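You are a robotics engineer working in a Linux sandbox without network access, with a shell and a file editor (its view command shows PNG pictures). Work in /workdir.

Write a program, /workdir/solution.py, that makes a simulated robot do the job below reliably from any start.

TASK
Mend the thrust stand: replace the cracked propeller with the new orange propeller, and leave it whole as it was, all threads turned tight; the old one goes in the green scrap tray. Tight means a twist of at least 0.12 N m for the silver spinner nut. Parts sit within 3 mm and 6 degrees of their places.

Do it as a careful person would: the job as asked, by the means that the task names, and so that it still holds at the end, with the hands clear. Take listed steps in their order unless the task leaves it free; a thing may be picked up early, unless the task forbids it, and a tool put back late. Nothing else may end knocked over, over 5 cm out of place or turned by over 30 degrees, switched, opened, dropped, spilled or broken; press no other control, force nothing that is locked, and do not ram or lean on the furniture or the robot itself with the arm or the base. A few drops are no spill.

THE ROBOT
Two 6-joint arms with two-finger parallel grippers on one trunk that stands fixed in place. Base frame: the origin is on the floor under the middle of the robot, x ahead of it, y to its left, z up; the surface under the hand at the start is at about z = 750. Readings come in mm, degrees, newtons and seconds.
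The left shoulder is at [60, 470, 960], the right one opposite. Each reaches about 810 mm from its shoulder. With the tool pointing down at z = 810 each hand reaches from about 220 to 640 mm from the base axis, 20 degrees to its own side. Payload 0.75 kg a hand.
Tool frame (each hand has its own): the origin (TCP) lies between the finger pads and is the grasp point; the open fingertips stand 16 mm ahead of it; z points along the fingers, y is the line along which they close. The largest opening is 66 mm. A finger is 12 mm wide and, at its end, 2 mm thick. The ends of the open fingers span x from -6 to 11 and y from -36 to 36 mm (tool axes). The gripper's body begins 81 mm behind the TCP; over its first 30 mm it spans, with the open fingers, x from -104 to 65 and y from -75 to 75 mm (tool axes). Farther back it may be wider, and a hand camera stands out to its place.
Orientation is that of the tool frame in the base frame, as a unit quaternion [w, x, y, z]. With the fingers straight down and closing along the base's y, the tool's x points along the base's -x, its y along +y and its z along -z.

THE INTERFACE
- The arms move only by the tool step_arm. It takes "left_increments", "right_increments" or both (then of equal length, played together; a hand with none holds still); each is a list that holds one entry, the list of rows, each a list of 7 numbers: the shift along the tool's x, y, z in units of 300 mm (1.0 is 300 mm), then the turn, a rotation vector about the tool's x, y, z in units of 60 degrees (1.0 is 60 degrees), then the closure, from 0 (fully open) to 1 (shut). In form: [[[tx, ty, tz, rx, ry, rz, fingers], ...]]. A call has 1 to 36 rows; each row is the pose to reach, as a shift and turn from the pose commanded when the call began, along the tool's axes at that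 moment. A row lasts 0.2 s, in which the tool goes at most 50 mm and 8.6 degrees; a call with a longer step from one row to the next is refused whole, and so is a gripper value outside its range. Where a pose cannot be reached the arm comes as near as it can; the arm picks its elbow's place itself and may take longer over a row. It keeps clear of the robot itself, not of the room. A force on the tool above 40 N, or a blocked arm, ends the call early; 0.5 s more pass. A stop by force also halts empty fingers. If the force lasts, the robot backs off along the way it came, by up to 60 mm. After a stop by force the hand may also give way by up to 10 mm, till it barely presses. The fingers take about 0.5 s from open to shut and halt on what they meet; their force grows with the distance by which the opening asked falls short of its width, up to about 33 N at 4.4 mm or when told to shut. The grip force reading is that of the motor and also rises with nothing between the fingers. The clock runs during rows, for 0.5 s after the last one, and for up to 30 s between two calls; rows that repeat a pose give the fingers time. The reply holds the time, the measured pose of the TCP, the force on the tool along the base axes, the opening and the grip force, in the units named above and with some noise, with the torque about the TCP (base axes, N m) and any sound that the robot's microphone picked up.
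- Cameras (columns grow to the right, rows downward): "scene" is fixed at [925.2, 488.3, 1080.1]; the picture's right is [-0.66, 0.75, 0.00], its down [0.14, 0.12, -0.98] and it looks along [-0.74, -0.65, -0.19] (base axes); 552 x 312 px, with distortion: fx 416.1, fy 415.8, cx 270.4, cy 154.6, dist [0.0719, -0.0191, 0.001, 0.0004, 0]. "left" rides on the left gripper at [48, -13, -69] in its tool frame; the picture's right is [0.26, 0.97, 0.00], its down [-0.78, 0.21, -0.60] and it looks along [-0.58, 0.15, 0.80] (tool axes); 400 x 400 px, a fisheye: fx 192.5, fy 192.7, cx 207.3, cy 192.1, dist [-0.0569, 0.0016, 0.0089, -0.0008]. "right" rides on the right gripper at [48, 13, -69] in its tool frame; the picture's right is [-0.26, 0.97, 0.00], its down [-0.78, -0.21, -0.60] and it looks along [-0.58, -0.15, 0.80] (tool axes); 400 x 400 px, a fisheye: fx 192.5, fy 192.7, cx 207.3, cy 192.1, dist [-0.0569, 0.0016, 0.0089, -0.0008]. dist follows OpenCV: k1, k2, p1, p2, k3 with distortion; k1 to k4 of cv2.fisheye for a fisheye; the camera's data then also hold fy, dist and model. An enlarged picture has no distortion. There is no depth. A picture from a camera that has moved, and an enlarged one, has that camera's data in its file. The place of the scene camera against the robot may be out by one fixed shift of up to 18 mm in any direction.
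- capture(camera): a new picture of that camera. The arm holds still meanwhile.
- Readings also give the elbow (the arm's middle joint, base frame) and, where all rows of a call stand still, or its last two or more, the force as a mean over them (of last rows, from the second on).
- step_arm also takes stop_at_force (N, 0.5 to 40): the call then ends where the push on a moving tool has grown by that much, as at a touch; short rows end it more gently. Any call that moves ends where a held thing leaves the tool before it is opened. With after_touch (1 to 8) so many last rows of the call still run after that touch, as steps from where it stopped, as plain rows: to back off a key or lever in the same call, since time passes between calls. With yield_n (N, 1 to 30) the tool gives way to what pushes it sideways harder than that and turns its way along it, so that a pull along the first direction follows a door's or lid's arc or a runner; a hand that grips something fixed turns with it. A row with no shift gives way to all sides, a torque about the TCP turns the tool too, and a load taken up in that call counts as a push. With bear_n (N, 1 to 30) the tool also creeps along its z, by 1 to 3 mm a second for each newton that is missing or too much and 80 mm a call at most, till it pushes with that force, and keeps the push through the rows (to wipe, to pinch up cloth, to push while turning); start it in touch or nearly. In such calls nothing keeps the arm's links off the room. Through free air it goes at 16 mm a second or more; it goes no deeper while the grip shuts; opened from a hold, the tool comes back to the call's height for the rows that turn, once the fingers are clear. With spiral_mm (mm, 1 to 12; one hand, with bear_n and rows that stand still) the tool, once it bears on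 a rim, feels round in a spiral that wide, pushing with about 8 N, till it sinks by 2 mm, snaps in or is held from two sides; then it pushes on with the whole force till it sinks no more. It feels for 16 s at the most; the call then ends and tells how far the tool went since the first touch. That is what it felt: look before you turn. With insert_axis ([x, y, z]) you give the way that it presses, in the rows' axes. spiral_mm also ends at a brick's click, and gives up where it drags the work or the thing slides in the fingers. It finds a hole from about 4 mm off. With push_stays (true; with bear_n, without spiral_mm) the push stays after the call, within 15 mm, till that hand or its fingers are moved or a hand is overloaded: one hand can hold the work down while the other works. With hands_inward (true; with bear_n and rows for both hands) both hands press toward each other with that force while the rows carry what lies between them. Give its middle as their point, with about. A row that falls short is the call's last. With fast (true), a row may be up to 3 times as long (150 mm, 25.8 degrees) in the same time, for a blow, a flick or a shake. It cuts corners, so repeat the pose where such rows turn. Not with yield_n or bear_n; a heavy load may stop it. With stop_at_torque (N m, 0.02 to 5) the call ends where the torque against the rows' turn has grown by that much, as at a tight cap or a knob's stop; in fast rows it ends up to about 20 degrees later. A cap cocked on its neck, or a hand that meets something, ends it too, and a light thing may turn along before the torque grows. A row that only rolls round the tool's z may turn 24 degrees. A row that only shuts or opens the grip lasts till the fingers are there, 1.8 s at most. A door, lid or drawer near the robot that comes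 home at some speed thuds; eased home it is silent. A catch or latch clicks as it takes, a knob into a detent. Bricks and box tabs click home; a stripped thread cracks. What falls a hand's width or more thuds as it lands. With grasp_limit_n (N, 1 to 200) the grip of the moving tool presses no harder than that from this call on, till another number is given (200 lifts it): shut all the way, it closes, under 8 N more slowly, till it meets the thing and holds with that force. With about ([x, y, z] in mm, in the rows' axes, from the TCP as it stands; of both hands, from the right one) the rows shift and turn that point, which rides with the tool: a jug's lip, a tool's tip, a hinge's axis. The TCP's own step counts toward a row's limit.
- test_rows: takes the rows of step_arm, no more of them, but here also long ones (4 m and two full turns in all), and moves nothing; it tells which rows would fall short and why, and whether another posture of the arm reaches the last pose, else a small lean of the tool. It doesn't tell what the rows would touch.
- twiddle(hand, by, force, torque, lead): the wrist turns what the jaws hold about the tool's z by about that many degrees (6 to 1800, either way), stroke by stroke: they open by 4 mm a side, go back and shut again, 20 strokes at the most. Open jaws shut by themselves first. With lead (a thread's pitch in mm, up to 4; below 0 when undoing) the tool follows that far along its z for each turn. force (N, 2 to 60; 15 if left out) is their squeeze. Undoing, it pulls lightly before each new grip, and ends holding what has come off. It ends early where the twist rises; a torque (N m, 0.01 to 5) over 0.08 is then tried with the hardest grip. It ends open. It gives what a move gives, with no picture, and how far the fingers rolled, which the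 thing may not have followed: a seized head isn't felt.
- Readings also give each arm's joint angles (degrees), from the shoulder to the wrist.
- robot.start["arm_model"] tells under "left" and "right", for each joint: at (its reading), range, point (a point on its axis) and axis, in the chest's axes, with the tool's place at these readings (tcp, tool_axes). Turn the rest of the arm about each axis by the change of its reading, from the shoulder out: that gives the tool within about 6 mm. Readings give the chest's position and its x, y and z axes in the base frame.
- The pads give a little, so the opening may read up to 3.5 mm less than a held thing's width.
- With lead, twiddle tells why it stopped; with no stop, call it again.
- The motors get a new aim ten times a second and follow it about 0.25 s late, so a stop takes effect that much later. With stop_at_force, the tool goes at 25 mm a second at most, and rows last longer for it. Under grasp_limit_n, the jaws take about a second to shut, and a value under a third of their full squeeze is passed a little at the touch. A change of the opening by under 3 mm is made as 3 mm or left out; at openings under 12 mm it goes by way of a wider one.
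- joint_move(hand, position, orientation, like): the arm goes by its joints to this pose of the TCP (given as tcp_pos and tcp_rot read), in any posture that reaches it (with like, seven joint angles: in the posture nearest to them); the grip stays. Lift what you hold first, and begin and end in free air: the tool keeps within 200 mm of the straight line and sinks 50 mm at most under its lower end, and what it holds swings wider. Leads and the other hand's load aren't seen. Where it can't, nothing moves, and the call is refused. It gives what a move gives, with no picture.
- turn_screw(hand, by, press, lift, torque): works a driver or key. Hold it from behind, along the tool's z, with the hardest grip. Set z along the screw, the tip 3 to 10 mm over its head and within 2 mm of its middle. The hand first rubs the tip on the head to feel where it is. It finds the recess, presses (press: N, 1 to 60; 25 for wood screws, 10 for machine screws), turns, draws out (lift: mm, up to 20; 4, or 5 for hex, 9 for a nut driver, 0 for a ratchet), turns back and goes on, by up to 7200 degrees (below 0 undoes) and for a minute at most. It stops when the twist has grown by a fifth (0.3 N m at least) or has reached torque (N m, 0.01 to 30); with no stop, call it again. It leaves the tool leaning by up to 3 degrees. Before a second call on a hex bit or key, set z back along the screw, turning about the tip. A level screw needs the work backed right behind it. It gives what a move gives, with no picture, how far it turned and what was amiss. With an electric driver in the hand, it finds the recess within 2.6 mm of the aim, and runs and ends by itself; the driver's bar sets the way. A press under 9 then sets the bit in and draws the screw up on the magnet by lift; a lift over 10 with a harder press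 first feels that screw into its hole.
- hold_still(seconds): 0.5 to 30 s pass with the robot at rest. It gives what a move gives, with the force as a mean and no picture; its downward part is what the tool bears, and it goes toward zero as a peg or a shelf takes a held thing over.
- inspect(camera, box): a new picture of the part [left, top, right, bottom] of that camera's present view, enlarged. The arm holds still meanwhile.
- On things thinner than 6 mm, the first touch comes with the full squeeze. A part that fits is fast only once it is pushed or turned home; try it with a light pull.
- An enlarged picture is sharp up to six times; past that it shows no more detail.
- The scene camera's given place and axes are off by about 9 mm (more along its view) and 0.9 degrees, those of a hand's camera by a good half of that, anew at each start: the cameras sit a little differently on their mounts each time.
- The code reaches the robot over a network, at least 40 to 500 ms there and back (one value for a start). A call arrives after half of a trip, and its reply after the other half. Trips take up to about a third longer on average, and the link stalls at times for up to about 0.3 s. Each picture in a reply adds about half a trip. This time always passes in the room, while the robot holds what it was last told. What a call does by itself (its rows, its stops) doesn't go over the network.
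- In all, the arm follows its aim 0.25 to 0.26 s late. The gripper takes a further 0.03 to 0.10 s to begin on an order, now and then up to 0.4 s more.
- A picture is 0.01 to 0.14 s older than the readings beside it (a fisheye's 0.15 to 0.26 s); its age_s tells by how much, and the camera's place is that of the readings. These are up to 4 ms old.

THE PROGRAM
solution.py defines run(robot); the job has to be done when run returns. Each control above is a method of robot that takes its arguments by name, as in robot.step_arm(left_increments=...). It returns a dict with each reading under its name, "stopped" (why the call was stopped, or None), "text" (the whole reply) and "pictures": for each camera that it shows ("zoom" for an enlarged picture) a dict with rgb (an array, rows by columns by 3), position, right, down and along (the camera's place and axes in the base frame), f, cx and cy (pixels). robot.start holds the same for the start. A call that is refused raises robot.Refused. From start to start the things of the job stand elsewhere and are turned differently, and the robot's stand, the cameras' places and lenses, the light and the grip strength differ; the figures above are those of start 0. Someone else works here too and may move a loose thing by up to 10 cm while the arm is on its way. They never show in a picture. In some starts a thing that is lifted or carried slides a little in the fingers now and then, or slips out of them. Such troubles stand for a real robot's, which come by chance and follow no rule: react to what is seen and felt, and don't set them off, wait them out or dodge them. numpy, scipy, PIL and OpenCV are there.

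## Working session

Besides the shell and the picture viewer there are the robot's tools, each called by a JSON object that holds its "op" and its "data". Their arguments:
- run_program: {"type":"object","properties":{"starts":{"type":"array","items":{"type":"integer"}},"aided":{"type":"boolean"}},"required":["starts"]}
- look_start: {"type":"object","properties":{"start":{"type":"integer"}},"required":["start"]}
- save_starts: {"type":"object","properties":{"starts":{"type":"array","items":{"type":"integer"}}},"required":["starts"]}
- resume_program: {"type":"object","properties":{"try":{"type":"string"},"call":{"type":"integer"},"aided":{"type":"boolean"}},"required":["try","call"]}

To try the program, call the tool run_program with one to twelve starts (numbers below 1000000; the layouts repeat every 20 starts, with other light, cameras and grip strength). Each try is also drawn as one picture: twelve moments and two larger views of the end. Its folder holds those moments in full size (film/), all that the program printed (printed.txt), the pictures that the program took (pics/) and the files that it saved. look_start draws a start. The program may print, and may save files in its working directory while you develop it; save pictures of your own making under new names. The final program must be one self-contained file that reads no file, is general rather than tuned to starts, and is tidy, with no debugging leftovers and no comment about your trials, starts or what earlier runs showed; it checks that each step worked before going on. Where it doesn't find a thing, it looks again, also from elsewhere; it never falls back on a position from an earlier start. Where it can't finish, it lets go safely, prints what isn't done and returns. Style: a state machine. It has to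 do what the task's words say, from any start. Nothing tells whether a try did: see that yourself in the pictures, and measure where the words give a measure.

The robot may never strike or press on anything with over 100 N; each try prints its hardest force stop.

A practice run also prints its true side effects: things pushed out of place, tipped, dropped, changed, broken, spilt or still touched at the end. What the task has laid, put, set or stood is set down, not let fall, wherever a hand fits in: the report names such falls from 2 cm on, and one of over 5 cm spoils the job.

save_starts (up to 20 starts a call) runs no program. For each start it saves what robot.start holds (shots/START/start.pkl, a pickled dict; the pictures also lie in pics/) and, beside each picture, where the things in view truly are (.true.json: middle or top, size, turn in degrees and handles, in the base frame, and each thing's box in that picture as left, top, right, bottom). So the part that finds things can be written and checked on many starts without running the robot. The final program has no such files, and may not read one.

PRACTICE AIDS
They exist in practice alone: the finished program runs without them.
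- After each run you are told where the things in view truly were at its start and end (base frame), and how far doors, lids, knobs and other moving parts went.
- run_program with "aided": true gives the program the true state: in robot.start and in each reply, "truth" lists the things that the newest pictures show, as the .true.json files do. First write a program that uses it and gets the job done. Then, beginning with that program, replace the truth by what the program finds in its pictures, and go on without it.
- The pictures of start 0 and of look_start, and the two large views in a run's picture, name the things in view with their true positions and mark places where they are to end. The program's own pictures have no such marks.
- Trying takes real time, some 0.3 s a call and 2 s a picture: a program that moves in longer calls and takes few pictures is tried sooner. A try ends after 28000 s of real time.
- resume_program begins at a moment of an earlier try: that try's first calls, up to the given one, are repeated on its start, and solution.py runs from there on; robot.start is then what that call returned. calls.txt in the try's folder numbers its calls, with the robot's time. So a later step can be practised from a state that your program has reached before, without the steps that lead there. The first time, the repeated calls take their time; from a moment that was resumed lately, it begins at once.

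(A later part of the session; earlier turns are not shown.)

View /workdir/runs/029_start18/film.png

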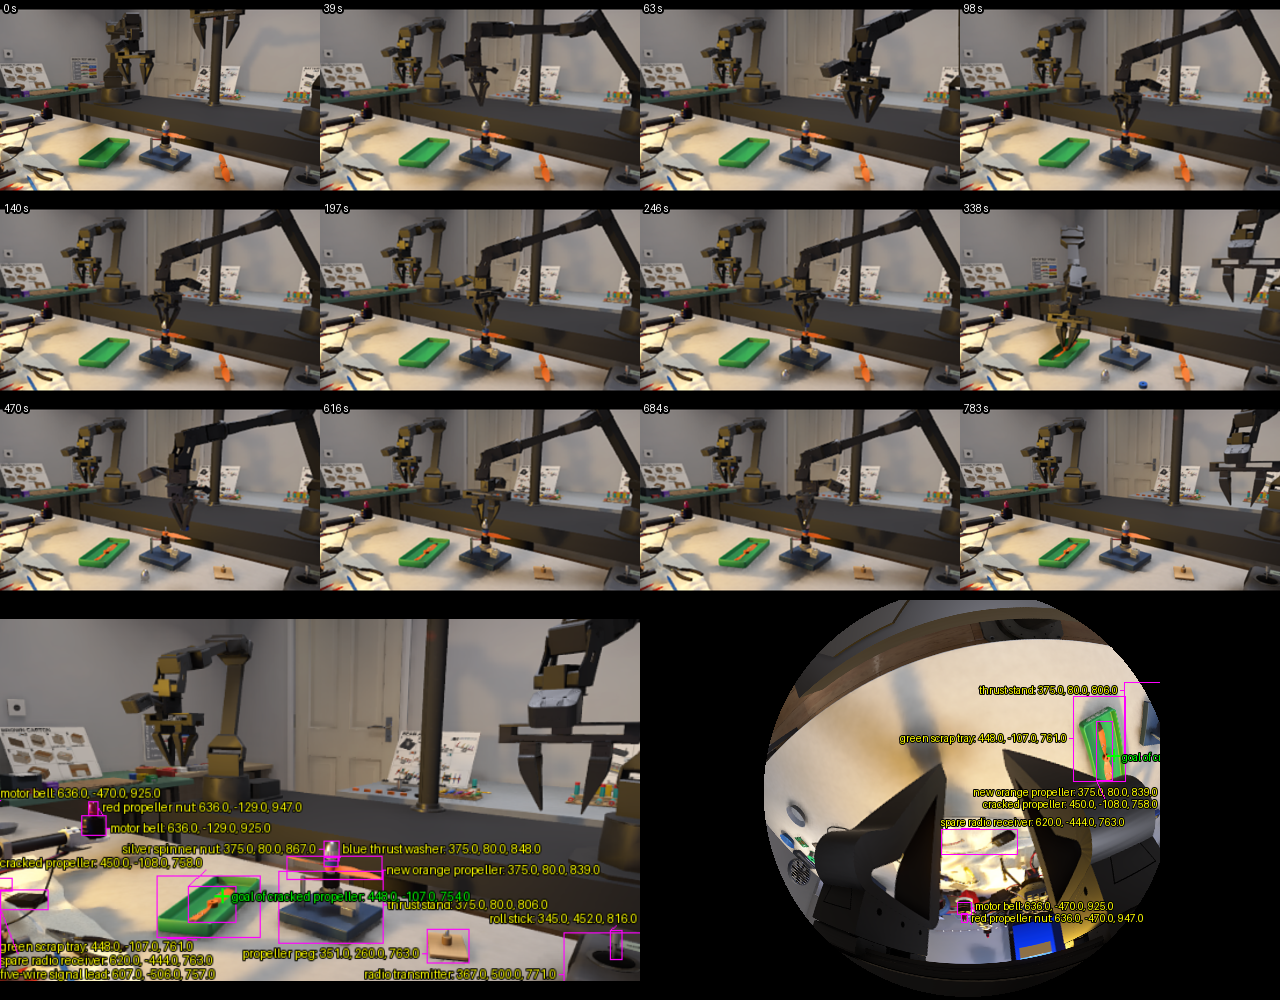

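{"op": "run_program", "data": {"starts": [23,28,29,31,34,39,47,52], "aided": true}}

```text
start 23: the program ran to its end; ended at 796 s after 548 calls; force stops 0; side effects: none; picture: runs/030_start23/film.png
truly, at the start (base frame, mm): new orange propeller middle [422.0, 169.0, 772.0], turned 10.0 degrees; blue thrust washer middle [325.0, 30.0, 848.0], turned -90.0 degrees; silver spinner nut middle [325.0, 30.0, 867.0], turned -90.0 degrees; cracked propeller middle [325.0, 30.0, 839.0], turned -90.0 degrees; green scrap tray top [368.0, -148.0, 754.0], turned -88.0 degrees; thrust stand middle [325.0, 30.0, 806.0], turned -90.0 degrees; propeller peg middle [422.0, 169.0, 763.0], turned -80.0 degrees; green scrap tray middle [368.0, -148.0, 761.0], turned -88.0 degrees; red propeller nut middle [586.0, -180.0, 947.0], turned -90.0 degrees; motor bell middle [586.0, -180.0, 925.0], turned to 0.0 degrees (shut 0.0, open 360.0); roll stick middle [295.0, 402.0, 816.0], turned to -0.0 degrees (shut -25.0, open 25.0); transmitter power button middle [295.0, 450.0, 792.0], slid to -0.0 (shut 0.0, open 2.0); radio transmitter middle [318.0, 450.0, 771.0], turned -90.0 degrees; throttle stick middle [283.0, 498.0, 813.0], turned to -25.0 degrees (shut -25.0, open 25.0); voltage checker middle [660.0, 151.0, 756.0], turned -10.0 degrees
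truly, at the end (base frame, mm): new orange propeller middle [325.0, 30.0, 839.0], turned -90.0 degrees; blue thrust washer middle [325.0, 30.0, 848.0], turned -90.0 degrees; silver spinner nut middle [325.0, 30.0, 867.0], turned 173.0 degrees; cracked propeller middle [365.0, -148.0, 758.0], turned -179.0 degrees; green scrap tray top [368.0, -148.0, 754.0], turned -88.0 degrees; roll stick middle [295.0, 402.0, 816.0], turned to -0.0 degrees (shut -25.0, open 25.0); transmitter power button middle [295.0, 450.0, 792.0], slid to -0.0 (shut 0.0, open 2.0); throttle stick middle [283.0, 498.0, 813.0], turned to -25.0 degrees (shut -25.0, open 25.0); radio transmitter middle [318.0, 450.0, 771.0], turned -90.0 degrees; arming switch middle [350.0, 518.0, 806.0], turned to -25.0 degrees (shut -25.0, open 25.0); tare button middle [482.0, 475.0, 772.0], slid to -0.0 (shut 0.0, open 2.0); red propeller nut middle [586.0, -520.0, 947.0], turned -90.0 degrees; propeller peg middle [421.0, 170.0, 763.0], turned -80.0 degrees; motor bell middle [586.0, -520.0, 925.0], turned to 0.0 degrees (shut 0.0, open 360.0); green scrap tray middle [368.0, -148.0, 761.0], turned -88.0 degrees; red propeller nut middle [586.0, -180.0, 947.0], turned -90.0 degrees
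truly, parts that move: motor bell turns from 0 (shut) to 360 (open) degrees: 0 at the start, 0 to 0 on the way, 0 at the end; roll stick turns from -25 (shut) to 25 (open) degrees: -0 at the start, -0 to -0 on the way, -0 at the end; transmitter power button slides from 0 (shut) to 2 (open) mm: -0 at the start, -0 to -0 on the way, -0 at the end; throttle stick turns from -25 (shut) to 25 (open) degrees: -25 at the start, -25 to -25 on the way, -25 at the end; arming switch turns from -25 (shut) to 25 (open) degrees: -25 at the start, -25 to -25 on the way, -25 at the end; tare button slides from 0 (shut) to 2 (open) mm: -0 at the start, -0 to -0 on the way, -0 at the end; motor bell turns from 0 (shut) to 360 (open) degrees: 0 at the start, 0 to 0 on the way, 0 at the end; motor bell turns from 0 (shut) to 360 (open) degrees: 0 at the start, 0 to 0 on the way, 0 at the end

start 28: the program ran to its end; ended at 706 s after 485 calls; force stops 0; side effects: none; picture: runs/030_start28/film.png
truly, at the start (base frame, mm): new orange propeller middle [414.0, 138.0, 772.0], turned -10.0 degrees; blue thrust washer middle [325.0, -20.0, 848.0], turned -90.0 degrees; silver spinner nut middle [325.0, -20.0, 867.0], turned -90.0 degrees; cracked propeller middle [325.0, -20.0, 839.0], turned -90.0 degrees; green scrap tray top [384.0, -242.0, 754.0], turned -106.0 degrees; propeller peg middle [414.0, 138.0, 763.0], turned -100.0 degrees; thrust stand middle [325.0, -20.0, 806.0], turned -90.0 degrees; roll stick middle [295.0, 352.0, 816.0], turned to -0.0 degrees (shut -25.0, open 25.0); red propeller nut middle [586.0, -230.0, 947.0], turned -90.0 degrees; transmitter power button middle [295.0, 400.0, 792.0], slid to -0.0 (shut 0.0, open 2.0);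 motor bell middle [586.0, -230.0, 925.0], turned to 0.0 degrees (shut 0.0, open 360.0); radio transmitter middle [318.0, 400.0, 771.0], turned -90.0 degrees; throttle stick middle [283.0, 448.0, 813.0], turned to -25.0 degrees (shut -25.0, open 25.0); green scrap tray middle [384.0, -242.0, 761.0], turned -106.0 degrees; arming switch middle [350.0, 468.0, 806.0], turned to -25.0 degrees (shut -25.0, open 25.0); voltage checker middle [660.0, 101.0, 756.0], turned -10.0 degrees
truly, at the end (base frame, mm): new orange propeller middle [325.0, -20.0, 839.0], turned -89.0 degrees; blue thrust washer middle [325.0, -21.0, 848.0], turned -89.0 degrees; silver spinner nut middle [325.0, -20.0, 867.0], turned 161.0 degrees; cracked propeller middle [384.0, -241.0, 758.0], turned 165.0 degrees; green scrap tray top [384.0, -242.0, 754.0], turned -106.0 degrees; radio transmitter middle [318.0, 400.0, 771.0], turned -90.0 degrees; green scrap tray middle [384.0, -242.0, 761.0], turned -106.0 degrees; red propeller nut middle [586.0, -230.0, 947.0], turned -90.0 degrees; motor bell middle [586.0, -230.0, 925.0], turned to 0.0 degrees (shut 0.0, open 360.0); bench scale middle [550.0, 470.0, 761.0], turned -90.0 degrees; propeller peg middle [415.0, 137.0, 763.0], turned -100.0 degrees; scale pan middle [574.0, 470.0, 778.0], slid to 0.1 (shut -1.0, open 4.0); red propeller nut middle [586.0, -570.0, 947.0], turned -90.0 degrees; motor bell middle [586.0, -570.0, 925.0], turned to 0.0 degrees (shut 0.0, open 360.0); spare radio receiver middle [570.0, -544.0, 763.0], turned -63.0 degrees; long-nose pliers middle [595.0, -255.0, 759.0], turned -85.0 degrees
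truly, parts that move: roll stick turns from -25 (shut) to 25 (open) degrees: -0 at the start, -0 to -0 on the way, -0 at the end; transmitter power button slides from 0 (shut) to 2 (open) mm: -0 at the start, -0 to -0 on the way, -0 at the end; motor bell turns from 0 (shut) to 360 (open) degrees: 0 at the start, 0 to 0 on the way, 0 at the end; throttle stick turns from -25 (shut) to 25 (open) degrees: -25 at the start, -25 to -25 on the way, -25 at the end; arming switch turns from -25 (shut) to 25 (open) degrees: -25 at the start, -25 to -25 on the way, -25 at the end; tare button slides from 0 (shut) to 2 (open) mm: -0 at the start, -0 to -0 on the way, -0 at the end; motor bell turns from 0 (shut) to 360 (open) degrees: 0 at the start, 0 to 0 on the way, 0 at the end; motor bell turns from 0 (shut) to 360 (open) degrees: 0 at the start, 0 to 0 on the way, 0 at the end

start 29: the program ran to its end; ended at 830 s after 527 calls; force stops 0; side effects: none; picture: runs/030_start29/film.png
truly, at the start (base frame, mm): new orange propeller middle [389.0, 109.0, 772.0], turned 17.0 degrees; blue thrust washer middle [375.0, -20.0, 848.0], turned -90.0 degrees; silver spinner nut middle [375.0, -20.0, 867.0], turned -90.0 degrees; cracked propeller middle [375.0, -20.0, 839.0], turned -90.0 degrees; green scrap tray top [454.0, -200.0, 754.0], turned -114.0 degrees; thrust stand middle [375.0, -20.0, 806.0], turned -90.0 degrees; green scrap tray middle [454.0, -200.0, 761.0], turned -114.0 degrees; red propeller nut middle [636.0, -229.0, 947.0], turned -90.0 degrees; motor bell middle [636.0, -229.0, 925.0], turned to 0.0 degrees (shut 0.0, open 360.0); propeller peg middle [389.0, 109.0, 763.0], turned -73.0 degrees; radio transmitter middle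 [367.0, 400.0, 771.0], turned -90.0 degrees; long-nose pliers middle [645.0, -255.0, 759.0], turned -85.0 degrees; pliers handle middle [662.0, -239.0, 759.0], turned to -0.0 degrees (shut 0.0, open 35.0)
truly, at the end (base frame, mm): new orange propeller middle [375.0, -20.0, 839.0], turned -91.0 degrees; blue thrust washer middle [375.0, -20.0, 848.0], turned -91.0 degrees; silver spinner nut middle [374.0, -20.0, 867.0], turned 153.0 degrees; cracked propeller middle [455.0, -199.0, 758.0], turned 158.0 degrees; green scrap tray top [454.0, -200.0, 754.0], turned -114.0 degrees; green scrap tray middle [454.0, -200.0, 761.0], turned -114.0 degrees; propeller peg middle [390.0, 110.0, 763.0], turned -74.0 degrees; red propeller nut middle [636.0, -229.0, 947.0], turned -90.0 degrees; motor bell middle [636.0, -229.0, 925.0], turned to 0.0 degrees (shut 0.0, open 360.0); red propeller nut middle [636.0, -570.0, 947.0], turned -90.0 degrees; motor bell middle [636.0, -570.0, 925.0], turned to 0.0 degrees (shut 0.0, open 360.0); spare radio receiver middle [620.0, -544.0, 763.0], turned -63.0 degrees; thrust stand middle [374.0, -20.0, 806.0], turned -90.0 degrees; long-nose pliers middle [645.0, -255.0, 759.0], turned -85.0 degrees; five-wire signal lead middle [607.0, -606.0, 757.0], turned -90.0 degrees; pliers handle middle [662.0, -239.0, 759.0], turned to -0.0 degrees (shut 0.0, open 35.0)
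truly, parts that move: motor bell turns from 0 (shut) to 360 (open) degrees: 0 at the start, 0 to 0 on the way, 0 at the end; pliers handle turns from 0 (shut) to 35 (open) degrees: -0 at the start, -0 to -0 on the way, -0 at the end; roll stick turns from -25 (shut) to 25 (open) degrees: -0 at the start, -0 to -0 on the way, -0 at the end; transmitter power button slides from 0 (shut) to 2 (open) mm: -0 at the start, -0 to -0 on the way, -0 at the end; throttle stick turns from -25 (shut) to 25 (open) degrees: -25 at the start, -25 to -25 on the way, -25 at the end; motor bell turns from 0 (shut) to 360 (open) degrees: 0 at the start, 0 to 0 on the way, 0 at the end; motor bell turns from 0 (shut) to 360 (open) degrees: 0 at the start, 0 to 0 on the way, 0 at the end; tare button slides from 0 (shut) to 2 (open) mm: -0 at the start, -0 to -0 on the way, -0 at the end

start 31: the program ran to its end; ended at 936 s after 583 calls; force stops 0; side effects: none; picture: runs/030_start31/film.png
truly, at the start (base frame, mm): new orange propeller middle [321.0, 109.0, 772.0], turned 5.0 degrees; blue thrust washer middle [375.0, -20.0, 848.0], turned -90.0 degrees; silver spinner nut middle [375.0, -20.0, 867.0], turned -90.0 degrees; cracked propeller middle [375.0, -20.0, 839.0], turned -90.0 degrees; green scrap tray top [439.0, -200.0, 754.0], turned -97.0 degrees; propeller peg middle [321.0, 109.0, 763.0], turned -85.0 degrees; thrust stand middle [375.0, -20.0, 806.0], turned -90.0 degrees; red propeller nut middle [636.0, -230.0, 947.0], turned -90.0 degrees; motor bell middle [636.0, -230.0, 925.0], turned to 0.0 degrees (shut 0.0, open 360.0); roll stick middle [345.0, 352.0, 816.0], turned to -0.0 degrees (shut -25.0, open 25.0); green scrap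 tray middle [439.0, -200.0, 761.0], turned -97.0 degrees; transmitter power button middle [345.0, 400.0, 792.0], slid to -0.0 (shut 0.0, open 2.0); radio transmitter middle [368.0, 400.0, 771.0], turned -90.0 degrees; throttle stick middle [333.0, 448.0, 813.0], turned to -25.0 degrees (shut -25.0, open 25.0); long-nose pliers middle [645.0, -255.0, 759.0], turned -85.0 degrees; arming switch middle [400.0, 468.0, 806.0], turned to -25.0 degrees (shut -25.0, open 25.0)
truly, at the end (base frame, mm): new orange propeller middle [376.0, -22.0, 839.0], turned -90.0 degrees; blue thrust washer middle [375.0, -22.0, 848.0], turned -156.0 degrees; silver spinner nut middle [376.0, -21.0, 867.0], turned 177.0 degrees; cracked propeller middle [445.0, -197.0, 758.0], turned 173.0 degrees; green scrap tray top [439.0, -200.0, 754.0], turned -97.0 degrees; roll stick middle [345.0, 352.0, 816.0], turned to -0.0 degrees (shut -25.0, open 25.0); transmitter power button middle [345.0, 400.0, 792.0], slid to -0.0 (shut 0.0, open 2.0); radio transmitter middle [368.0, 400.0, 771.0], turned -90.0 degrees; green scrap tray middle [439.0, -200.0, 761.0], turned -97.0 degrees; propeller peg middle [321.0, 110.0, 763.0], turned -85.0 degrees; red propeller nut middle [636.0, -230.0, 947.0], turned -90.0 degrees; motor bell middle [636.0, -230.0, 925.0], turned to 0.0 degrees (shut 0.0, open 360.0); bench scale middle [600.0, 470.0, 761.0], turned -90.0 degrees; red propeller nut middle [636.0, -570.0, 947.0], turned -90.0 degrees; motor bell middle [636.0, -570.0, 925.0], turned to 0.0 degrees (shut 0.0, open 360.0); scale pan middle [624.0, 470.0, 778.0], slid to 0.1 (shut -1.0, open 4.0)
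truly, parts that move: motor bell turns from 0 (shut) to 360 (open) degrees: 0 at the start, 0 to 0 on the way, 0 at the end; roll stick turns from -25 (shut) to 25 (open) degrees: -0 at the start, -0 to -0 on the way, -0 at the end; transmitter power button slides from 0 (shut) to 2 (open) mm: -0 at the start, -0 to -0 on the way, -0 at the end; throttle stick turns from -25 (shut) to 25 (open) degrees: -25 at the start, -25 to -25 on the way, -25 at the end; arming switch turns from -25 (shut) to 25 (open) degrees: -25 at the start, -25 to -25 on the way, -25 at the end; scale pan slides from -1 (shut) to 4 (open) mm: 0.1 at the start, 0.1 to 0.1 on the way, 0.1 at the end; motor bell turns from 0 (shut) to 360 (open) degrees: 0 at the start, 0 to 0 on the way, 0 at the end; motor bell turns from 0 (shut) to 360 (open) degrees: 0 at the start, 0 to 0 on the way, 0 at the end
fit_washer: the thrust washer is not where it was

start 34: the program ran to its end; ended at 968 s after 546 calls; force stops 0; side effects: none; picture: runs/030_start34/film.png
truly, at the start (base frame, mm): new orange propeller middle [313.0, 168.0, 772.0], turned -33.0 degrees; blue thrust washer middle [325.0, 30.0, 848.0], turned -90.0 degrees; silver spinner nut middle [325.0, 30.0, 867.0], turned -90.0 degrees; cracked propeller middle [325.0, 30.0, 839.0], turned -90.0 degrees; green scrap tray top [310.0, -142.0, 754.0], turned -80.0 degrees; thrust stand middle [325.0, 30.0, 806.0], turned -90.0 degrees; green scrap tray middle [310.0, -142.0, 761.0], turned -80.0 degrees; propeller peg middle [313.0, 168.0, 763.0], turned -123.0 degrees; red propeller nut middle [586.0, -179.0, 947.0], turned -90.0 degrees; motor bell middle [586.0, -179.0, 925.0], turned to 0.0 degrees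 (shut 0.0, open 360.0); roll stick middle [295.0, 402.0, 816.0], turned to -0.0 degrees (shut -25.0, open 25.0); radio transmitter middle [317.0, 450.0, 771.0], turned -90.0 degrees
truly, at the end (base frame, mm): new orange propeller middle [327.0, 32.0, 839.0], turned -92.0 degrees; blue thrust washer middle [327.0, 32.0, 848.0], turned -73.0 degrees; silver spinner nut middle [327.0, 32.0, 867.0], turned 156.0 degrees; cracked propeller middle [308.0, -142.0, 758.0], turned -166.0 degrees; green scrap tray top [311.0, -142.0, 754.0], turned -80.0 degrees; roll stick middle [295.0, 402.0, 816.0], turned to -0.0 degrees (shut -25.0, open 25.0); throttle stick middle [283.0, 498.0, 813.0], turned to -25.0 degrees (shut -25.0, open 25.0); radio transmitter middle [317.0, 450.0, 771.0], turned -90.0 degrees; arming switch middle [350.0, 519.0, 806.0], turned to -25.0 degrees (shut -25.0, open 25.0); tare button middle [482.0, 475.0, 772.0], slid to -0.0 (shut 0.0, open 2.0); propeller peg middle [314.0, 167.0, 763.0], turned -123.0 degrees; green scrap tray middle [311.0, -142.0, 761.0], turned -80.0 degrees; red propeller nut middle [586.0, -520.0, 947.0], turned -90.0 degrees; motor bell middle [586.0, -520.0, 925.0], turned to 0.0 degrees (shut 0.0, open 360.0); red propeller nut middle [586.0, -179.0, 947.0], turned -90.0 degrees; motor bell middle [586.0, -179.0, 925.0], turned to 0.0 degrees (shut 0.0, open 360.0)
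truly, parts that move: motor bell turns from 0 (shut) to 360 (open) degrees: 0 at the start, 0 to 0 on the way, 0 at the end; roll stick turns from -25 (shut) to 25 (open) degrees: -0 at the start, -0 to -0 on the way, -0 at the end; transmitter power button slides from 0 (shut) to 2 (open) mm: -0 at the start, -0 to -0 on the way, -0 at the end; motor bell turns from 0 (shut) to 360 (open) degrees: 0 at the start, 0 to 0 on the way, 0 at the end; motor bell turns from 0 (shut) to 360 (open) degrees: 0 at the start, 0 to 0 on the way, 0 at the end; pliers handle turns from 0 (shut) to 35 (open) degrees: -0 at the start, -0 to -0 on the way, -0 at the end; throttle stick turns from -25 (shut) to 25 (open) degrees: -25 at the start, -25 to -25 on the way, -25 at the end; arming switch turns from -25 (shut) to 25 (open) degrees: -25 at the start, -25 to -25 on the way, -25 at the end

start 39: the program ran to its end; ended at 772 s after 528 calls; force stops 0; side effects: none; picture: runs/030_start39/film.png
truly, at the start (base frame, mm): new orange propeller middle [391.0, 176.0, 772.0], turned 9.0 degrees; blue thrust washer middle [325.0, 30.0, 848.0], turned -90.0 degrees; silver spinner nut middle [325.0, 30.0, 867.0], turned -90.0 degrees; cracked propeller middle [325.0, 30.0, 839.0], turned -90.0 degrees; green scrap tray top [371.0, -163.0, 754.0], turned -82.0 degrees; red propeller nut middle [586.0, -180.0, 947.0], turned -90.0 degrees; motor bell middle [586.0, -180.0, 925.0], turned to 0.0 degrees (shut 0.0, open 360.0); propeller peg middle [391.0, 176.0, 763.0], turned -81.0 degrees; green scrap tray middle [371.0, -163.0, 761.0], turned -82.0 degrees; thrust stand middle [325.0, 30.0, 806.0], turned -90.0 degrees; roll stick middle [295.0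, 402.0, 816.0], turned to -0.0 degrees (shut -25.0, open 25.0); transmitter power button middle [295.0, 450.0, 792.0], slid to -0.0 (shut 0.0, open 2.0); radio transmitter middle [318.0, 450.0, 771.0], turned -90.0 degrees; throttle stick middle [283.0, 498.0, 813.0], turned to -25.0 degrees (shut -25.0, open 25.0); arming switch middle [350.0, 518.0, 806.0], turned to -25.0 degrees (shut -25.0, open 25.0); long-nose pliers middle [595.0, -205.0, 759.0], turned -85.0 degrees
truly, at the end (base frame, mm): new orange propeller middle [325.0, 30.0, 839.0], turned -90.0 degrees; blue thrust washer middle [325.0, 30.0, 848.0], turned -90.0 degrees; silver spinner nut middle [325.0, 30.0, 867.0], turned 131.0 degrees; cracked propeller middle [371.0, -160.0, 758.0], turned -171.0 degrees; green scrap tray top [371.0, -163.0, 754.0], turned -82.0 degrees; roll stick middle [295.0, 402.0, 816.0], turned to -0.0 degrees (shut -25.0, open 25.0); transmitter power button middle [295.0, 450.0, 792.0], slid to -0.0 (shut 0.0, open 2.0); throttle stick middle [283.0, 498.0, 813.0], turned to -25.0 degrees (shut -25.0, open 25.0); radio transmitter middle [318.0, 450.0, 771.0], turned -90.0 degrees; arming switch middle [350.0, 518.0, 806.0], turned to -25.0 degrees (shut -25.0, open 25.0); tare button middle [482.0, 475.0, 772.0], slid to -0.0 (shut 0.0, open 2.0); green scrap tray middle [371.0, -163.0, 761.0], turned -82.0 degrees; propeller peg middle [392.0, 175.0, 763.0], turned -81.0 degrees; red propeller nut middle [586.0, -520.0, 947.0], turned -90.0 degrees; motor bell middle [586.0, -520.0, 925.0], turned to 0.0 degrees (shut 0.0, open 360.0); red propeller nut middle [586.0, -180.0, 947.0], turned -90.0 degrees
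truly, parts that move: motor bell turns from 0 (shut) to 360 (open) degrees: 0 at the start, 0 to 0 on the way, 0 at the end; roll stick turns from -25 (shut) to 25 (open) degrees: -0 at the start, -0 to -0 on the way, -0 at the end; transmitter power button slides from 0 (shut) to 2 (open) mm: -0 at the start, -0 to -0 on the way, -0 at the end; throttle stick turns from -25 (shut) to 25 (open) degrees: -25 at the start, -25 to -25 on the way, -25 at the end; arming switch turns from -25 (shut) to 25 (open) degrees: -25 at the start, -25 to -25 on the way, -25 at the end; tare button slides from 0 (shut) to 2 (open) mm: -0 at the start, -0 to -0 on the way, -0 at the end; motor bell turns from 0 (shut) to 360 (open) degrees: 0 at the start, 0 to 0 on the way, 0 at the end; motor bell turns from 0 (shut) to 360 (open) degrees: 0 at the start, 0 to 0 on the way, 0 at the end

start 47: the program ran to its end; ended at 793 s after 513 calls; force stops 0; side effects: none; picture: runs/030_start47/film.png
truly, at the start (base frame, mm): new orange propeller middle [327.0, 175.0, 772.0], turned 24.0 degrees; blue thrust washer middle [325.0, 30.0, 848.0], turned -90.0 degrees; silver spinner nut middle [325.0, 30.0, 867.0], turned -90.0 degrees; cracked propeller middle [325.0, 30.0, 839.0], turned -90.0 degrees; green scrap tray top [346.0, -191.0, 754.0], turned -89.0 degrees; propeller peg middle [327.0, 175.0, 763.0], turned -66.0 degrees; green scrap tray middle [346.0, -191.0, 761.0], turned -89.0 degrees; red propeller nut middle [586.0, -180.0, 947.0], turned -90.0 degrees; motor bell middle [586.0, -180.0, 925.0], turned to 0.0 degrees (shut 0.0, open 360.0); roll stick middle [295.0, 402.0, 816.0], turned to -0.0 degrees (shut -25.0, open 25.0); thrust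 stand middle [325.0, 30.0, 806.0], turned -90.0 degrees; transmitter power button middle [295.0, 450.0, 792.0], slid to -0.0 (shut 0.0, open 2.0); radio transmitter middle [318.0, 450.0, 771.0], turned -90.0 degrees; throttle stick middle [283.0, 498.0, 813.0], turned to -25.0 degrees (shut -25.0, open 25.0); long-nose pliers middle [595.0, -205.0, 759.0], turned -85.0 degrees; arming switch middle [350.0, 518.0, 806.0], turned to -25.0 degrees (shut -25.0, open 25.0)
truly, at the end (base frame, mm): new orange propeller middle [325.0, 30.0, 839.0], turned -91.0 degrees; blue thrust washer middle [325.0, 29.0, 848.0], turned -91.0 degrees; silver spinner nut middle [325.0, 30.0, 867.0], turned 134.0 degrees; cracked propeller middle [343.0, -192.0, 758.0], turned 180.0 degrees; green scrap tray top [346.0, -190.0, 754.0], turned -89.0 degrees; roll stick middle [295.0, 402.0, 816.0], turned to -0.0 degrees (shut -25.0, open 25.0); radio transmitter middle [318.0, 450.0, 771.0], turned -90.0 degrees; green scrap tray middle [346.0, -190.0, 761.0], turned -89.0 degrees; propeller peg middle [328.0, 174.0, 763.0], turned -66.0 degrees; red propeller nut middle [586.0, -520.0, 947.0], turned -90.0 degrees; motor bell middle [586.0, -520.0, 925.0], turned to 0.0 degrees (shut 0.0, open 360.0); red propeller nut middle [586.0, -180.0, 947.0], turned -90.0 degrees; motor bell middle [586.0, -180.0, 925.0], turned to 0.0 degrees (shut 0.0, open 360.0); spare radio receiver middle [570.0, -494.0, 763.0], turned -63.0 degrees; bench scale middle [550.0, 520.0, 761.0], turned -90.0 degrees; scale pan middle [574.0, 520.0, 778.0], slid to 0.1 (shut -1.0, open 4.0)
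truly, parts that move: motor bell turns from 0 (shut) to 360 (open) degrees: 0 at the start, 0 to 0 on the way, 0 at the end; roll stick turns from -25 (shut) to 25 (open) degrees: -0 at the start, -0 to -0 on the way, -0 at the end; transmitter power button slides from 0 (shut) to 2 (open) mm: -0 at the start, -0 to -0 on the way, -0 at the end; throttle stick turns from -25 (shut) to 25 (open) degrees: -25 at the start, -25 to -25 on the way, -25 at the end; arming switch turns from -25 (shut) to 25 (open) degrees: -25 at the start, -25 to -25 on the way, -25 at the end; motor bell turns from 0 (shut) to 360 (open) degrees: 0 at the start, 0 to 0 on the way, 0 at the end; motor bell turns from 0 (shut) to 360 (open) degrees: 0 at the start, 0 to 0 on the way, 0 at the end; pliers handle turns from 0 (shut) to 35 (open) degrees: -0 at the start, -0 to -0 on the way, -0 at the end

start 52: the program ran to its end; ended at 1139 s after 837 calls; force stops 0; side effects: none; picture: runs/030_start52/film.png
truly, at the start (base frame, mm): new orange propeller middle [379.0, 113.0, 772.0], turned -13.0 degrees; blue thrust washer middle [425.0, -70.0, 848.0], turned -90.0 degrees; silver spinner nut middle [425.0, -70.0, 867.0], turned -90.0 degrees; cracked propeller middle [425.0, -70.0, 839.0], turned -90.0 degrees; green scrap tray top [384.0, -209.0, 754.0], turned -90.0 degrees; green scrap tray middle [384.0, -209.0, 761.0], turned -90.0 degrees; thrust stand middle [425.0, -70.0, 806.0], turned -90.0 degrees; propeller peg middle [379.0, 113.0, 763.0], turned -103.0 degrees; red propeller nut middle [686.0, -279.0, 947.0], turned -90.0 degrees; motor bell middle [686.0, -279.0, 925.0], turned to 0.0 degrees (shut 0.0, open 360.0); roll stick middle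 [395.0, 302.0, 816.0], turned to -0.0 degrees (shut -25.0, open 25.0); long-nose pliers middle [695.0, -305.0, 759.0], turned -85.0 degrees; transmitter power button middle [395.0, 350.0, 792.0], slid to -0.0 (shut 0.0, open 2.0); pliers handle middle [712.0, -289.0, 759.0], turned to -0.0 degrees (shut 0.0, open 35.0); radio transmitter middle [417.0, 350.0, 771.0], turned -90.0 degrees; throttle stick middle [383.0, 398.0, 813.0], turned to -25.0 degrees (shut -25.0, open 25.0)
truly, at the end (base frame, mm): new orange propeller middle [424.0, -70.0, 839.0], turned -93.0 degrees; blue thrust washer middle [425.0, -70.0, 848.0], turned -50.0 degrees; silver spinner nut middle [425.0, -70.0, 867.0], turned 143.0 degrees; cracked propeller middle [382.0, -209.0, 758.0], turned -180.0 degrees; green scrap tray top [384.0, -209.0, 754.0], turned -90.0 degrees; roll stick middle [395.0, 302.0, 816.0], turned to -0.0 degrees (shut -25.0, open 25.0); transmitter power button middle [395.0, 350.0, 792.0], slid to -0.0 (shut 0.0, open 2.0); radio transmitter middle [417.0, 350.0, 771.0], turned -90.0 degrees; green scrap tray middle [384.0, -209.0, 761.0], turned -90.0 degrees; propeller peg middle [379.0, 114.0, 763.0], turned -103.0 degrees; thrust stand middle [425.0, -70.0, 806.0], turned -90.0 degrees; red propeller nut middle [686.0, -279.0, 947.0], turned -90.0 degrees; motor bell middle [686.0, -279.0, 925.0], turned to 0.0 degrees (shut 0.0, open 360.0)
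truly, parts that move: motor bell turns from 0 (shut) to 360 (open) degrees: 0 at the start, 0 to 0 on the way, 0 at the end; roll stick turns from -25 (shut) to 25 (open) degrees: -0 at the start, -0 to -0 on the way, -0 at the end; transmitter power button slides from 0 (shut) to 2 (open) mm: -0 at the start, -0 to -0 on the way, -0 at the end; pliers handle turns from 0 (shut) to 35 (open) degrees: -0 at the start, -0 to -0 on the way, -0 at the end; throttle stick turns from -25 (shut) to 25 (open) degrees: -25 at the start, -25 to -25 on the way, -25 at the end; scale pan slides from -1 (shut) to 4 (open) mm: 0.1 at the start, 0.1 to 0.1 on the way, 0.1 at the end; tare button slides from 0 (shut) to 2 (open) mm: -0 at the start, -0 to -0 on the way, -0 at the end; arming switch turns from -25 (shut) to 25 (open) degrees: -25 at the start, -25 to -25 on the way, -25 at the end
fit_propeller: the left hand does not come to rest in its place
```

```bash
cd /workdir && for s in 31 34; do echo "== $s"; grep -n "=====\|MISHAP\|stand:\|PECK" runs/030_start$s/notes.txt | sed 's/\(new\|old\|washer\|nut\|peg\|tray\):([^)]*)//g' | cut -c1-150; done
```

```text
== 31
1:    T#0      stand:(375, -20, 806, -90, 0) 
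2:===== survey
51:===== unscrew
116:===== park_nut
164:===== park_washer
227:===== scrap
316:===== fit_propeller
392:PECK new propeller [0. 0.] met [ 0.6  -1.31] reached [  3.75  -4.65 112.2 ] [ -0.37  -1.56 -87.82]
417:PECK new propeller [0.  0.3] met [0.75 0.42] reached [  1.01  -0.11 105.88] [  0.51   0.83 -88.57]
447:===== fit_washer
457:MISHAP fit_washer the thrust washer is not where it was
458:===== recover
471:===== fit_washer
538:PECK thrust washer [0. 0.] met [ 1.23 -0.28] reached [  3.28  -2.32 112.39] [   0.16   -0.95 -177.87]
573:PECK thrust washer [-0.3  0. ] met [ 0.55 -0.44] reached [  0.03  -0.61 110.91] [   0.01    0.09 -178.28]
606:PECK thrust washer [-0.3  0.3] met [-0.96  0.98] reached [ -0.96   0.98 104.85] [  -0.42    0.62 -178.87]
629:===== fit_nut
687:PECK spinner nut [0. 0.] met [-0.19 -0.06] reached [ -0.14  -0.07 108.73] [-0.41  0.34  1.17]
696:===== tighten
748:    T#537    stand:(376, -21, 806, -91, 0)
786:===== inspect
795:===== scrap
805:===== clear
== 34
1:    T#0     stand:(325, 30, 806, -90, 0)  
2:===== survey
49:===== unscrew
133:===== park_nut
190:===== park_washer
252:===== scrap
335:===== fit_propeller
406:PECK new propeller [0. 0.] met [-0.43  0.05] reached [ -0.43   0.05 103.83] [ -0.51   0.75 -93.7 ]
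433:===== fit_washer
498:PECK thrust washer [0. 0.] met [-0.12  0.28] reached [ -0.12   0.28 104.3 ] [ 0.36  0.3  10.69]
518:===== fit_nut
607:PECK spinner nut [0. 0.] met [-0.55  0.25] reached [ -0.53   0.33 108.2 ] [ 0.56  0.78 10.86]
616:===== tighten
647:    T#483    stand:(327, 32, 806, -88, 0)
701:===== inspect
710:===== scrap
720:===== clear
```

```bash
cd /workdir && n=$(grep -n "MISHAP" runs/030_start52/notes.txt | head -1 | cut -d: -f1); sed -n "$((n-36)),$((n))p" runs/030_start52/notes.txt | cut -c1-130; grep -c settle runs/030_start*/notes.txt; grep PECK runs/030_start52/notes.txt | cut -c1-150
```

```text
  settle [-1.03  1.02 -5.53  0.23  0.42  0.01] 0.72 2.03
  settle [-1.25  1.46 -5.58  0.49  0.3  -0.21] 1.28 2.08
  settle [-1.23  1.23 -5.55  0.34  0.33 -0.05] 1.06 2.05
    T#347 new:(426, -72, 866, -92, 2)
  settle [-0.33  0.71 -5.59  0.18  0.03  0.12] 0.20 2.09
  settle [-0.33  0.71 -5.59  0.18  0.03  0.12] 0.20 2.09
  settle [-0.43  0.91 -5.6   0.18  0.03  0.12] 0.33 2.10
  settle [-0.43  1.01 -5.6   0.18  0.03  0.12] 0.45 2.10
  settle [-0.43  1.02 -5.6   0.2   0.01  0.04] 0.45 2.10
  settle [-0.53  1.12 -5.5   0.2   0.01  0.04] 0.59 2.00
    T#353 new:(427, -72, 866, -92, 2)
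  settle [-0.66  1.23 -5.52  0.27  0.09  0.02] 0.74 2.02
  settle [-0.96  1.23 -5.32  0.27  0.09  0.02] 0.91 1.82
  settle [-1.05  1.33 -5.32  0.25  0.11  0.1 ] 1.06 1.82
  settle [-1.22  1.47 -5.24 -0.14 -0.09  0.41] 1.32 1.74
    T#357 new:(427, -72, 866, -93, 2)
  settle [-0.89  1.16 -5.21 -0.21 -0.13  0.59] 0.81 1.71
    T#358 new:(427, -73, 866, -92, 2)
  settle [-1.11  1.78 -5.25 -0.06 -0.16  0.43] 1.59 1.75
    T#359 new:(426, -72, 866, -93, 3)
  settle [-0.09  1.15 -5.18 -0.26 -0.57  0.54] 0.75 1.68
  settle [-0.08  1.16 -5.09 -0.2  -0.62  0.64] 0.78 1.59
  settle [-0.09  1.25 -5.08 -0.26 -0.57  0.54] 0.87 1.58
  settle [-0.19  1.35 -5.09 -0.26 -0.57  0.54] 0.95 1.59
  settle [-0.18  1.47 -5.1  -0.18 -0.64  0.56] 1.08 1.60
  settle [-0.28  1.47 -5.1  -0.18 -0.64  0.56] 1.07 1.60
  settle [-0.38  1.57 -5.1  -0.18 -0.64  0.56] 1.18 1.60
  settle [-0.36  1.68 -5.11 -0.09 -0.71  0.58] 1.32 1.61
  settle [-0.36  1.68 -5.11 -0.09 -0.71  0.58] 1.32 1.61
  settle [-0.47  1.48 -5.11 -0.1  -0.71  0.58] 1.08 1.61
    T#369 new:(426, -73, 866, -93, 3)
  settle [-0.69  1.81 -5.05  0.06 -0.74  0.42] 1.51 1.55
  settle [-0.58  1.62 -5.16  0.16 -0.79  0.51] 1.26 1.66
    T#371 new:(426, -72, 866, -93, 3)
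  settle [-0.57  1.29 -5.12 -0.01 -0.82  0.44] 0.86 1.62
    T#372 new:(426, -73, 866, -93, 3)
MISHAP fit_propeller the left hand does not come to rest in its place
runs/030_start23/notes.txt:120
runs/030_start28/notes.txt:80
runs/030_start29/notes.txt:103
runs/030_start31/notes.txt:118
runs/030_start34/notes.txt:135
runs/030_start39/notes.txt:108
runs/030_start47/notes.txt:91
runs/030_start52/notes.txt:256
PECK new propeller [0. 0.] met [ 0.01 -0.41] reached [  1.31  -4.37 115.77] [ -1.96  -1.48 -88.96]
PECK new propeller [0.  0.3] met [ 0.87 -0.31] reached [  1.2   -0.63 115.78] [ -0.7   -0.71 -89.76]
PECK new propeller [-0.3  0.6] met [-0.12  0.48] reached [  2.34  -1.9  115.44] [ -1.22  -0.5  -90.04]
PECK new propeller [-0.9  0. ] met [-0.89 -0.44] reached [  1.92  -3.53 115.49] [  0.09  -1.06 -90.61]
PECK new propeller [0. 0.] met [ 5.43 -5.67] reached [  5.43  -5.67 104.73] [ -1.41  -1.05 -88.69]
PECK new propeller [0. 0.] met [-2.16  3.21] reached [ -2.16   3.21 105.34] [ -1.     1.04 -89.  ]
PECK new propeller [0. 0.] met [ 0.08 -0.43] reached [  3.69  -6.64 112.1 ] [ -0.99  -1.98 -89.32]
PECK new propeller [0.  0.3] met [-1.47  2.82] reached [ -1.47   2.82 102.6 ] [  0.54   2.22 -90.97]
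PECK new propeller [0.  0.3] met [ 0.13 -1.06] reached [  0.78  -1.7  114.84] [ -0.02  -0.71 -90.2 ]
PECK new propeller [0.  0.6] met [-0.08  0.39] reached [  2.64  -1.87 115.25] [  0.2   -2.26 -89.79]
PECK new propeller [0.3 0.6] met [-1.72  2.82] reached [ -1.72   2.82 104.96] [  1.02   0.74 -90.6 ]
PECK new propeller [0.3 0.6] met [1.12 0.23] reached [  4.87  -3.68 114.13] [ -0.04  -1.01 -90.09]
PECK new propeller [-0.9  0.3] met [-0.51 -0.35] reached [  1.46  -1.82 115.89] [  0.89  -0.76 -90.6 ]
PECK new propeller [-0.6  0.9] met [-0.6   1.47] reached [ -0.6    1.47 105.62] [  0.02   0.09 -90.23]
PECK thrust washer [0. 0.] met [ 0.75 -0.54] reached [  1.4   -0.85 111.91] [-0.71  0.13 -0.59]
PECK thrust washer [-0.3  0.3] met [0.3  0.15] reached [  0.3    0.15 104.3 ] [-0.35  0.48 -0.48]
PECK spinner nut [0. 0.] met [-0.45 -0.79] reached [ -0.47  -0.82 108.56] [-0.41  0.95 -1.24]
```

```bash
cd /workdir && n=$(grep -n "===== fit_propeller" runs/030_start52/notes.txt | head -1 | cut -d: -f1); sed -n "$((n)),$((n+330))p" runs/030_start52/notes.txt | grep -v "settle\|    #\|slide " | cut -c1-170 | head -110
```

```text
===== fit_propeller
fit_part propeller 0.50 0.95 73 [-0.2   0.36  2.48 -0.22 -0.07 -0.  ]
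FOUND new propeller [382.6  112.68 768.     0.     0.   -13.09]
PLAN new propeller 153.79 ('left', 30, 180)
fit_part propeller 0.50 0.97 83 [ 0.24 -2.06  2.34 -0.12 -0.36  0.  ]
fit_part propeller 0.50 0.99 84 [-0.54  0.16  0.4  -0.58 -0.22  0.  ]
    T#254 new:(379, 114, 773, -14, 1)
fit_part propeller 1.50 1.00 53 [-0.71  1.1   0.22  0.43 -0.1   0.  ]
held [ 5.02  0.17 17.66] slid [-0.71  1.1   0.22  0.43 -0.1  -0.16]
    T#257 new:(380, 113, 776, -14, 1) peg:(380, 113, 763, -103, 0)
    T#258 new:(379, 113, 778, -14, 1) peg:(379, 113, 763, -103, 0)
    T#259 new:(379, 113, 781, -14, 1)
    T#260 new:(378, 116, 783, -14, 2) peg:(379, 114, 763, -103, 0)
    T#261 new:(380, 114, 788, -14, 1)
GOAL 52.93
    T#262 new:(379, 114, 903, -14, 2)
    T#263 new:(444, -74, 898, -97, 0)
    T#264 new:(447, -75, 899, -97, 1)
see_stand left False 0.81 145 tilt [0.51 1.41] z 743.83 moved [2.6  3.93 0.53]
fit_part propeller 1.50 0.96 51 [-0.13  0.   -0.26  0.37  0.   -0.  ]
    T#267 new:(448, -75, 899, -97, 1)
held [ 5.26  0.17 17.83] slid [-0.84  1.1  -0.04  0.37  0.02 -5.11]
    T#268 new:(425, -73, 879, -91, 1)
    T#269 new:(425, -72, 869, -91, 1)
see_stand left False 0.93 89 tilt [-0.16  0.21] z 750.97 moved [ 0.75 -0.76 -0.32]
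fit_part propeller 1.50 0.98 52 [-0.12  0.    0.09  0.53 -0.02 -0.  ]
held [ 5.31  0.17 17.69] slid [-0.96  1.1   0.05  0.53  0.   -5.15]
    T#273 new:(426, -72, 866, -91, 1)
    T#274 new:(427, -74, 867, -91, 1)
    T#275 new:(427, -74, 866, -91, 1)
    T#276 new:(427, -73, 866, -91, 1)
    T#277 new:(426, -73, 866, -91, 1)
    T#279 new:(426, -74, 866, -91, 1)
    T#280 new:(427, -74, 866, -91, 2)
    T#282 new:(427, -75, 866, -90, 2)
    T#283 new:(427, -76, 866, -90, 3)
    T#284 new:(427, -77, 866, -90, 3)
PECK new propeller [0. 0.] met [ 0.01 -0.41] reached [  1.31  -4.37 115.77] [ -1.96  -1.48 -88.96]
    T#285 new:(425, -72, 866, -91, 2)
see_stand left False 0.96 89 tilt [0.57 0.5 ] z 749.59 moved [ 0.5  -0.29 -0.22]
fit_part propeller 1.50 0.98 52 [-0.01  0.03  0.01  0.63  0.1  -0.  ]
    T#288 new:(425, -71, 866, -91, 2)
held [ 5.32  0.2  17.68] slid [-0.97  1.13  0.06  0.63  0.13 -5.25]
    T#289 new:(427, -73, 867, -91, 2)
    T#290 new:(427, -73, 866, -91, 2)
    T#294 new:(427, -73, 866, -91, 1)
    T#295 new:(426, -71, 866, -92, 2)
    T#296 new:(427, -73, 867, -92, 2)
    T#297 new:(428, -73, 866, -92, 1)
    T#298 new:(427, -73, 866, -92, 2)
    T#299 new:(427, -73, 866, -91, 2)
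    T#300 new:(427, -73, 866, -92, 2)
    T#302 new:(428, -74, 866, -91, 2)
    T#303 new:(428, -73, 866, -91, 2)
PECK new propeller [0.  0.3] met [ 0.87 -0.31] reached [  1.2   -0.63 115.78] [ -0.7   -0.71 -89.76]
    T#304 new:(426, -70, 866, -92, 2)
see_stand left False 0.93 91 tilt [ 0.09 -0.33] z 750.94 moved [-0.24  0.37  0.17]
    T#306 new:(426, -70, 867, -92, 2)
fit_part propeller 1.50 1.00 53 [ 0.05  0.02 -0.03  0.67  0.18 -0.  ]
held [ 5.29  0.21 17.73] slid [-0.91  1.14  0.03  0.66  0.21 -5.4 ]
    T#308 new:(425, -71, 867, -92, 3)
    T#309 new:(426, -71, 867, -92, 2)
    T#310 new:(425, -71, 867, -92, 2)
    T#311 new:(426, -72, 867, -92, 2)
    T#312 new:(427, -73, 866, -92, 2)
    T#313 new:(427, -72, 866, -92, 2)
    T#314 new:(426, -72, 866, -92, 2)
    T#316 new:(427, -72, 866, -92, 2)
    T#318 new:(427, -73, 866, -92, 2)
    T#319 new:(428, -74, 866, -92, 2)
    T#320 new:(429, -74, 866, -92, 2)
PECK new propeller [-0.3  0.6] met [-0.12  0.48] reached [  2.34  -1.9  115.44] [ -1.22  -0.5  -90.04]
    T#321 new:(425, -71, 866, -92, 2)
see_stand left False 0.93 88 tilt [-0.11  0.15] z 749.16 moved [ 0.11 -0.39 -0.01]
fit_part propeller 1.50 0.98 52 [-0.02  0.    0.01  0.69  0.24 -0.  ]
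held [ 5.3   0.21 17.71] slid [-0.93  1.14  0.04  0.68  0.27 -5.5 ]
    T#325 new:(425, -72, 866, -92, 2)
    T#326 new:(425, -74, 866, -92, 2)
    T#328 new:(425, -74, 866, -92, 1)
    T#329 new:(425, -73, 866, -92, 1)
    T#333 new:(426, -73, 866, -92, 1)
    T#334 new:(427, -74, 866, -92, 1)
    T#336 new:(427, -75, 866, -92, 1)
    T#337 new:(428, -76, 866, -92, 1)
PECK new propeller [-0.9  0. ] met [-0.89 -0.44] reached [  1.92  -3.53 115.49] [  0.09  -1.06 -90.61]
    T#339 new:(424, -70, 865, -92, 2)
    T#340 new:(424, -69, 865, -92, 2)
see_stand left False 0.96 89 tilt [0.14 0.24] z 749.11 moved [-0.41  0.31 -0.14]
fit_part propeller 1.50 1.00 53 [-0.05  0.    0.04  0.74  0.35 -0.  ]
held [ 5.33  0.22 17.66] slid [-0.99  1.14  0.07  0.72  0.38 -5.73]
    T#343 new:(426, -71, 866, -92, 2)
    T#344 new:(427, -72, 866, -92, 2)
    T#347 new:(426, -72, 866, -92, 2)
    T#353 new:(427, -72, 866, -92, 2)
    T#357 new:(427, -72, 866, -93, 2)
    T#358 new:(427, -73, 866, -92, 2)
    T#359 new:(426, -72, 866, -93, 3)
    T#369 new:(426, -73, 866, -93, 3)
    T#371 new:(426, -72, 866, -93, 3)
    T#372 new:(426, -73, 866, -93, 3)
MISHAP fit_propeller the left hand does not come to rest in its place
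===== recover
    T#374 new:(425, -69, 884, -93, 4)
    T#375 new:(425, -69, 885, -93, 4)
    T#376 new:(424, -67, 896, -93, 5)
    T#377 new:(291, 375, 960, -10, 32)
    T#378 new:(291, 376, 960, -10, 32)
match stand [423.02 -76.42 750.     0.     0.     0.  ] 0.72
see_stand right False 0.87 211 tilt [0.38 0.36] z 750.51 moved [ 0.25 -1.45  0.33]
see_stand right False 0.88 213 tilt [-0.07  0.02] z 750.00 moved [0.01 0.11 0.01]
```

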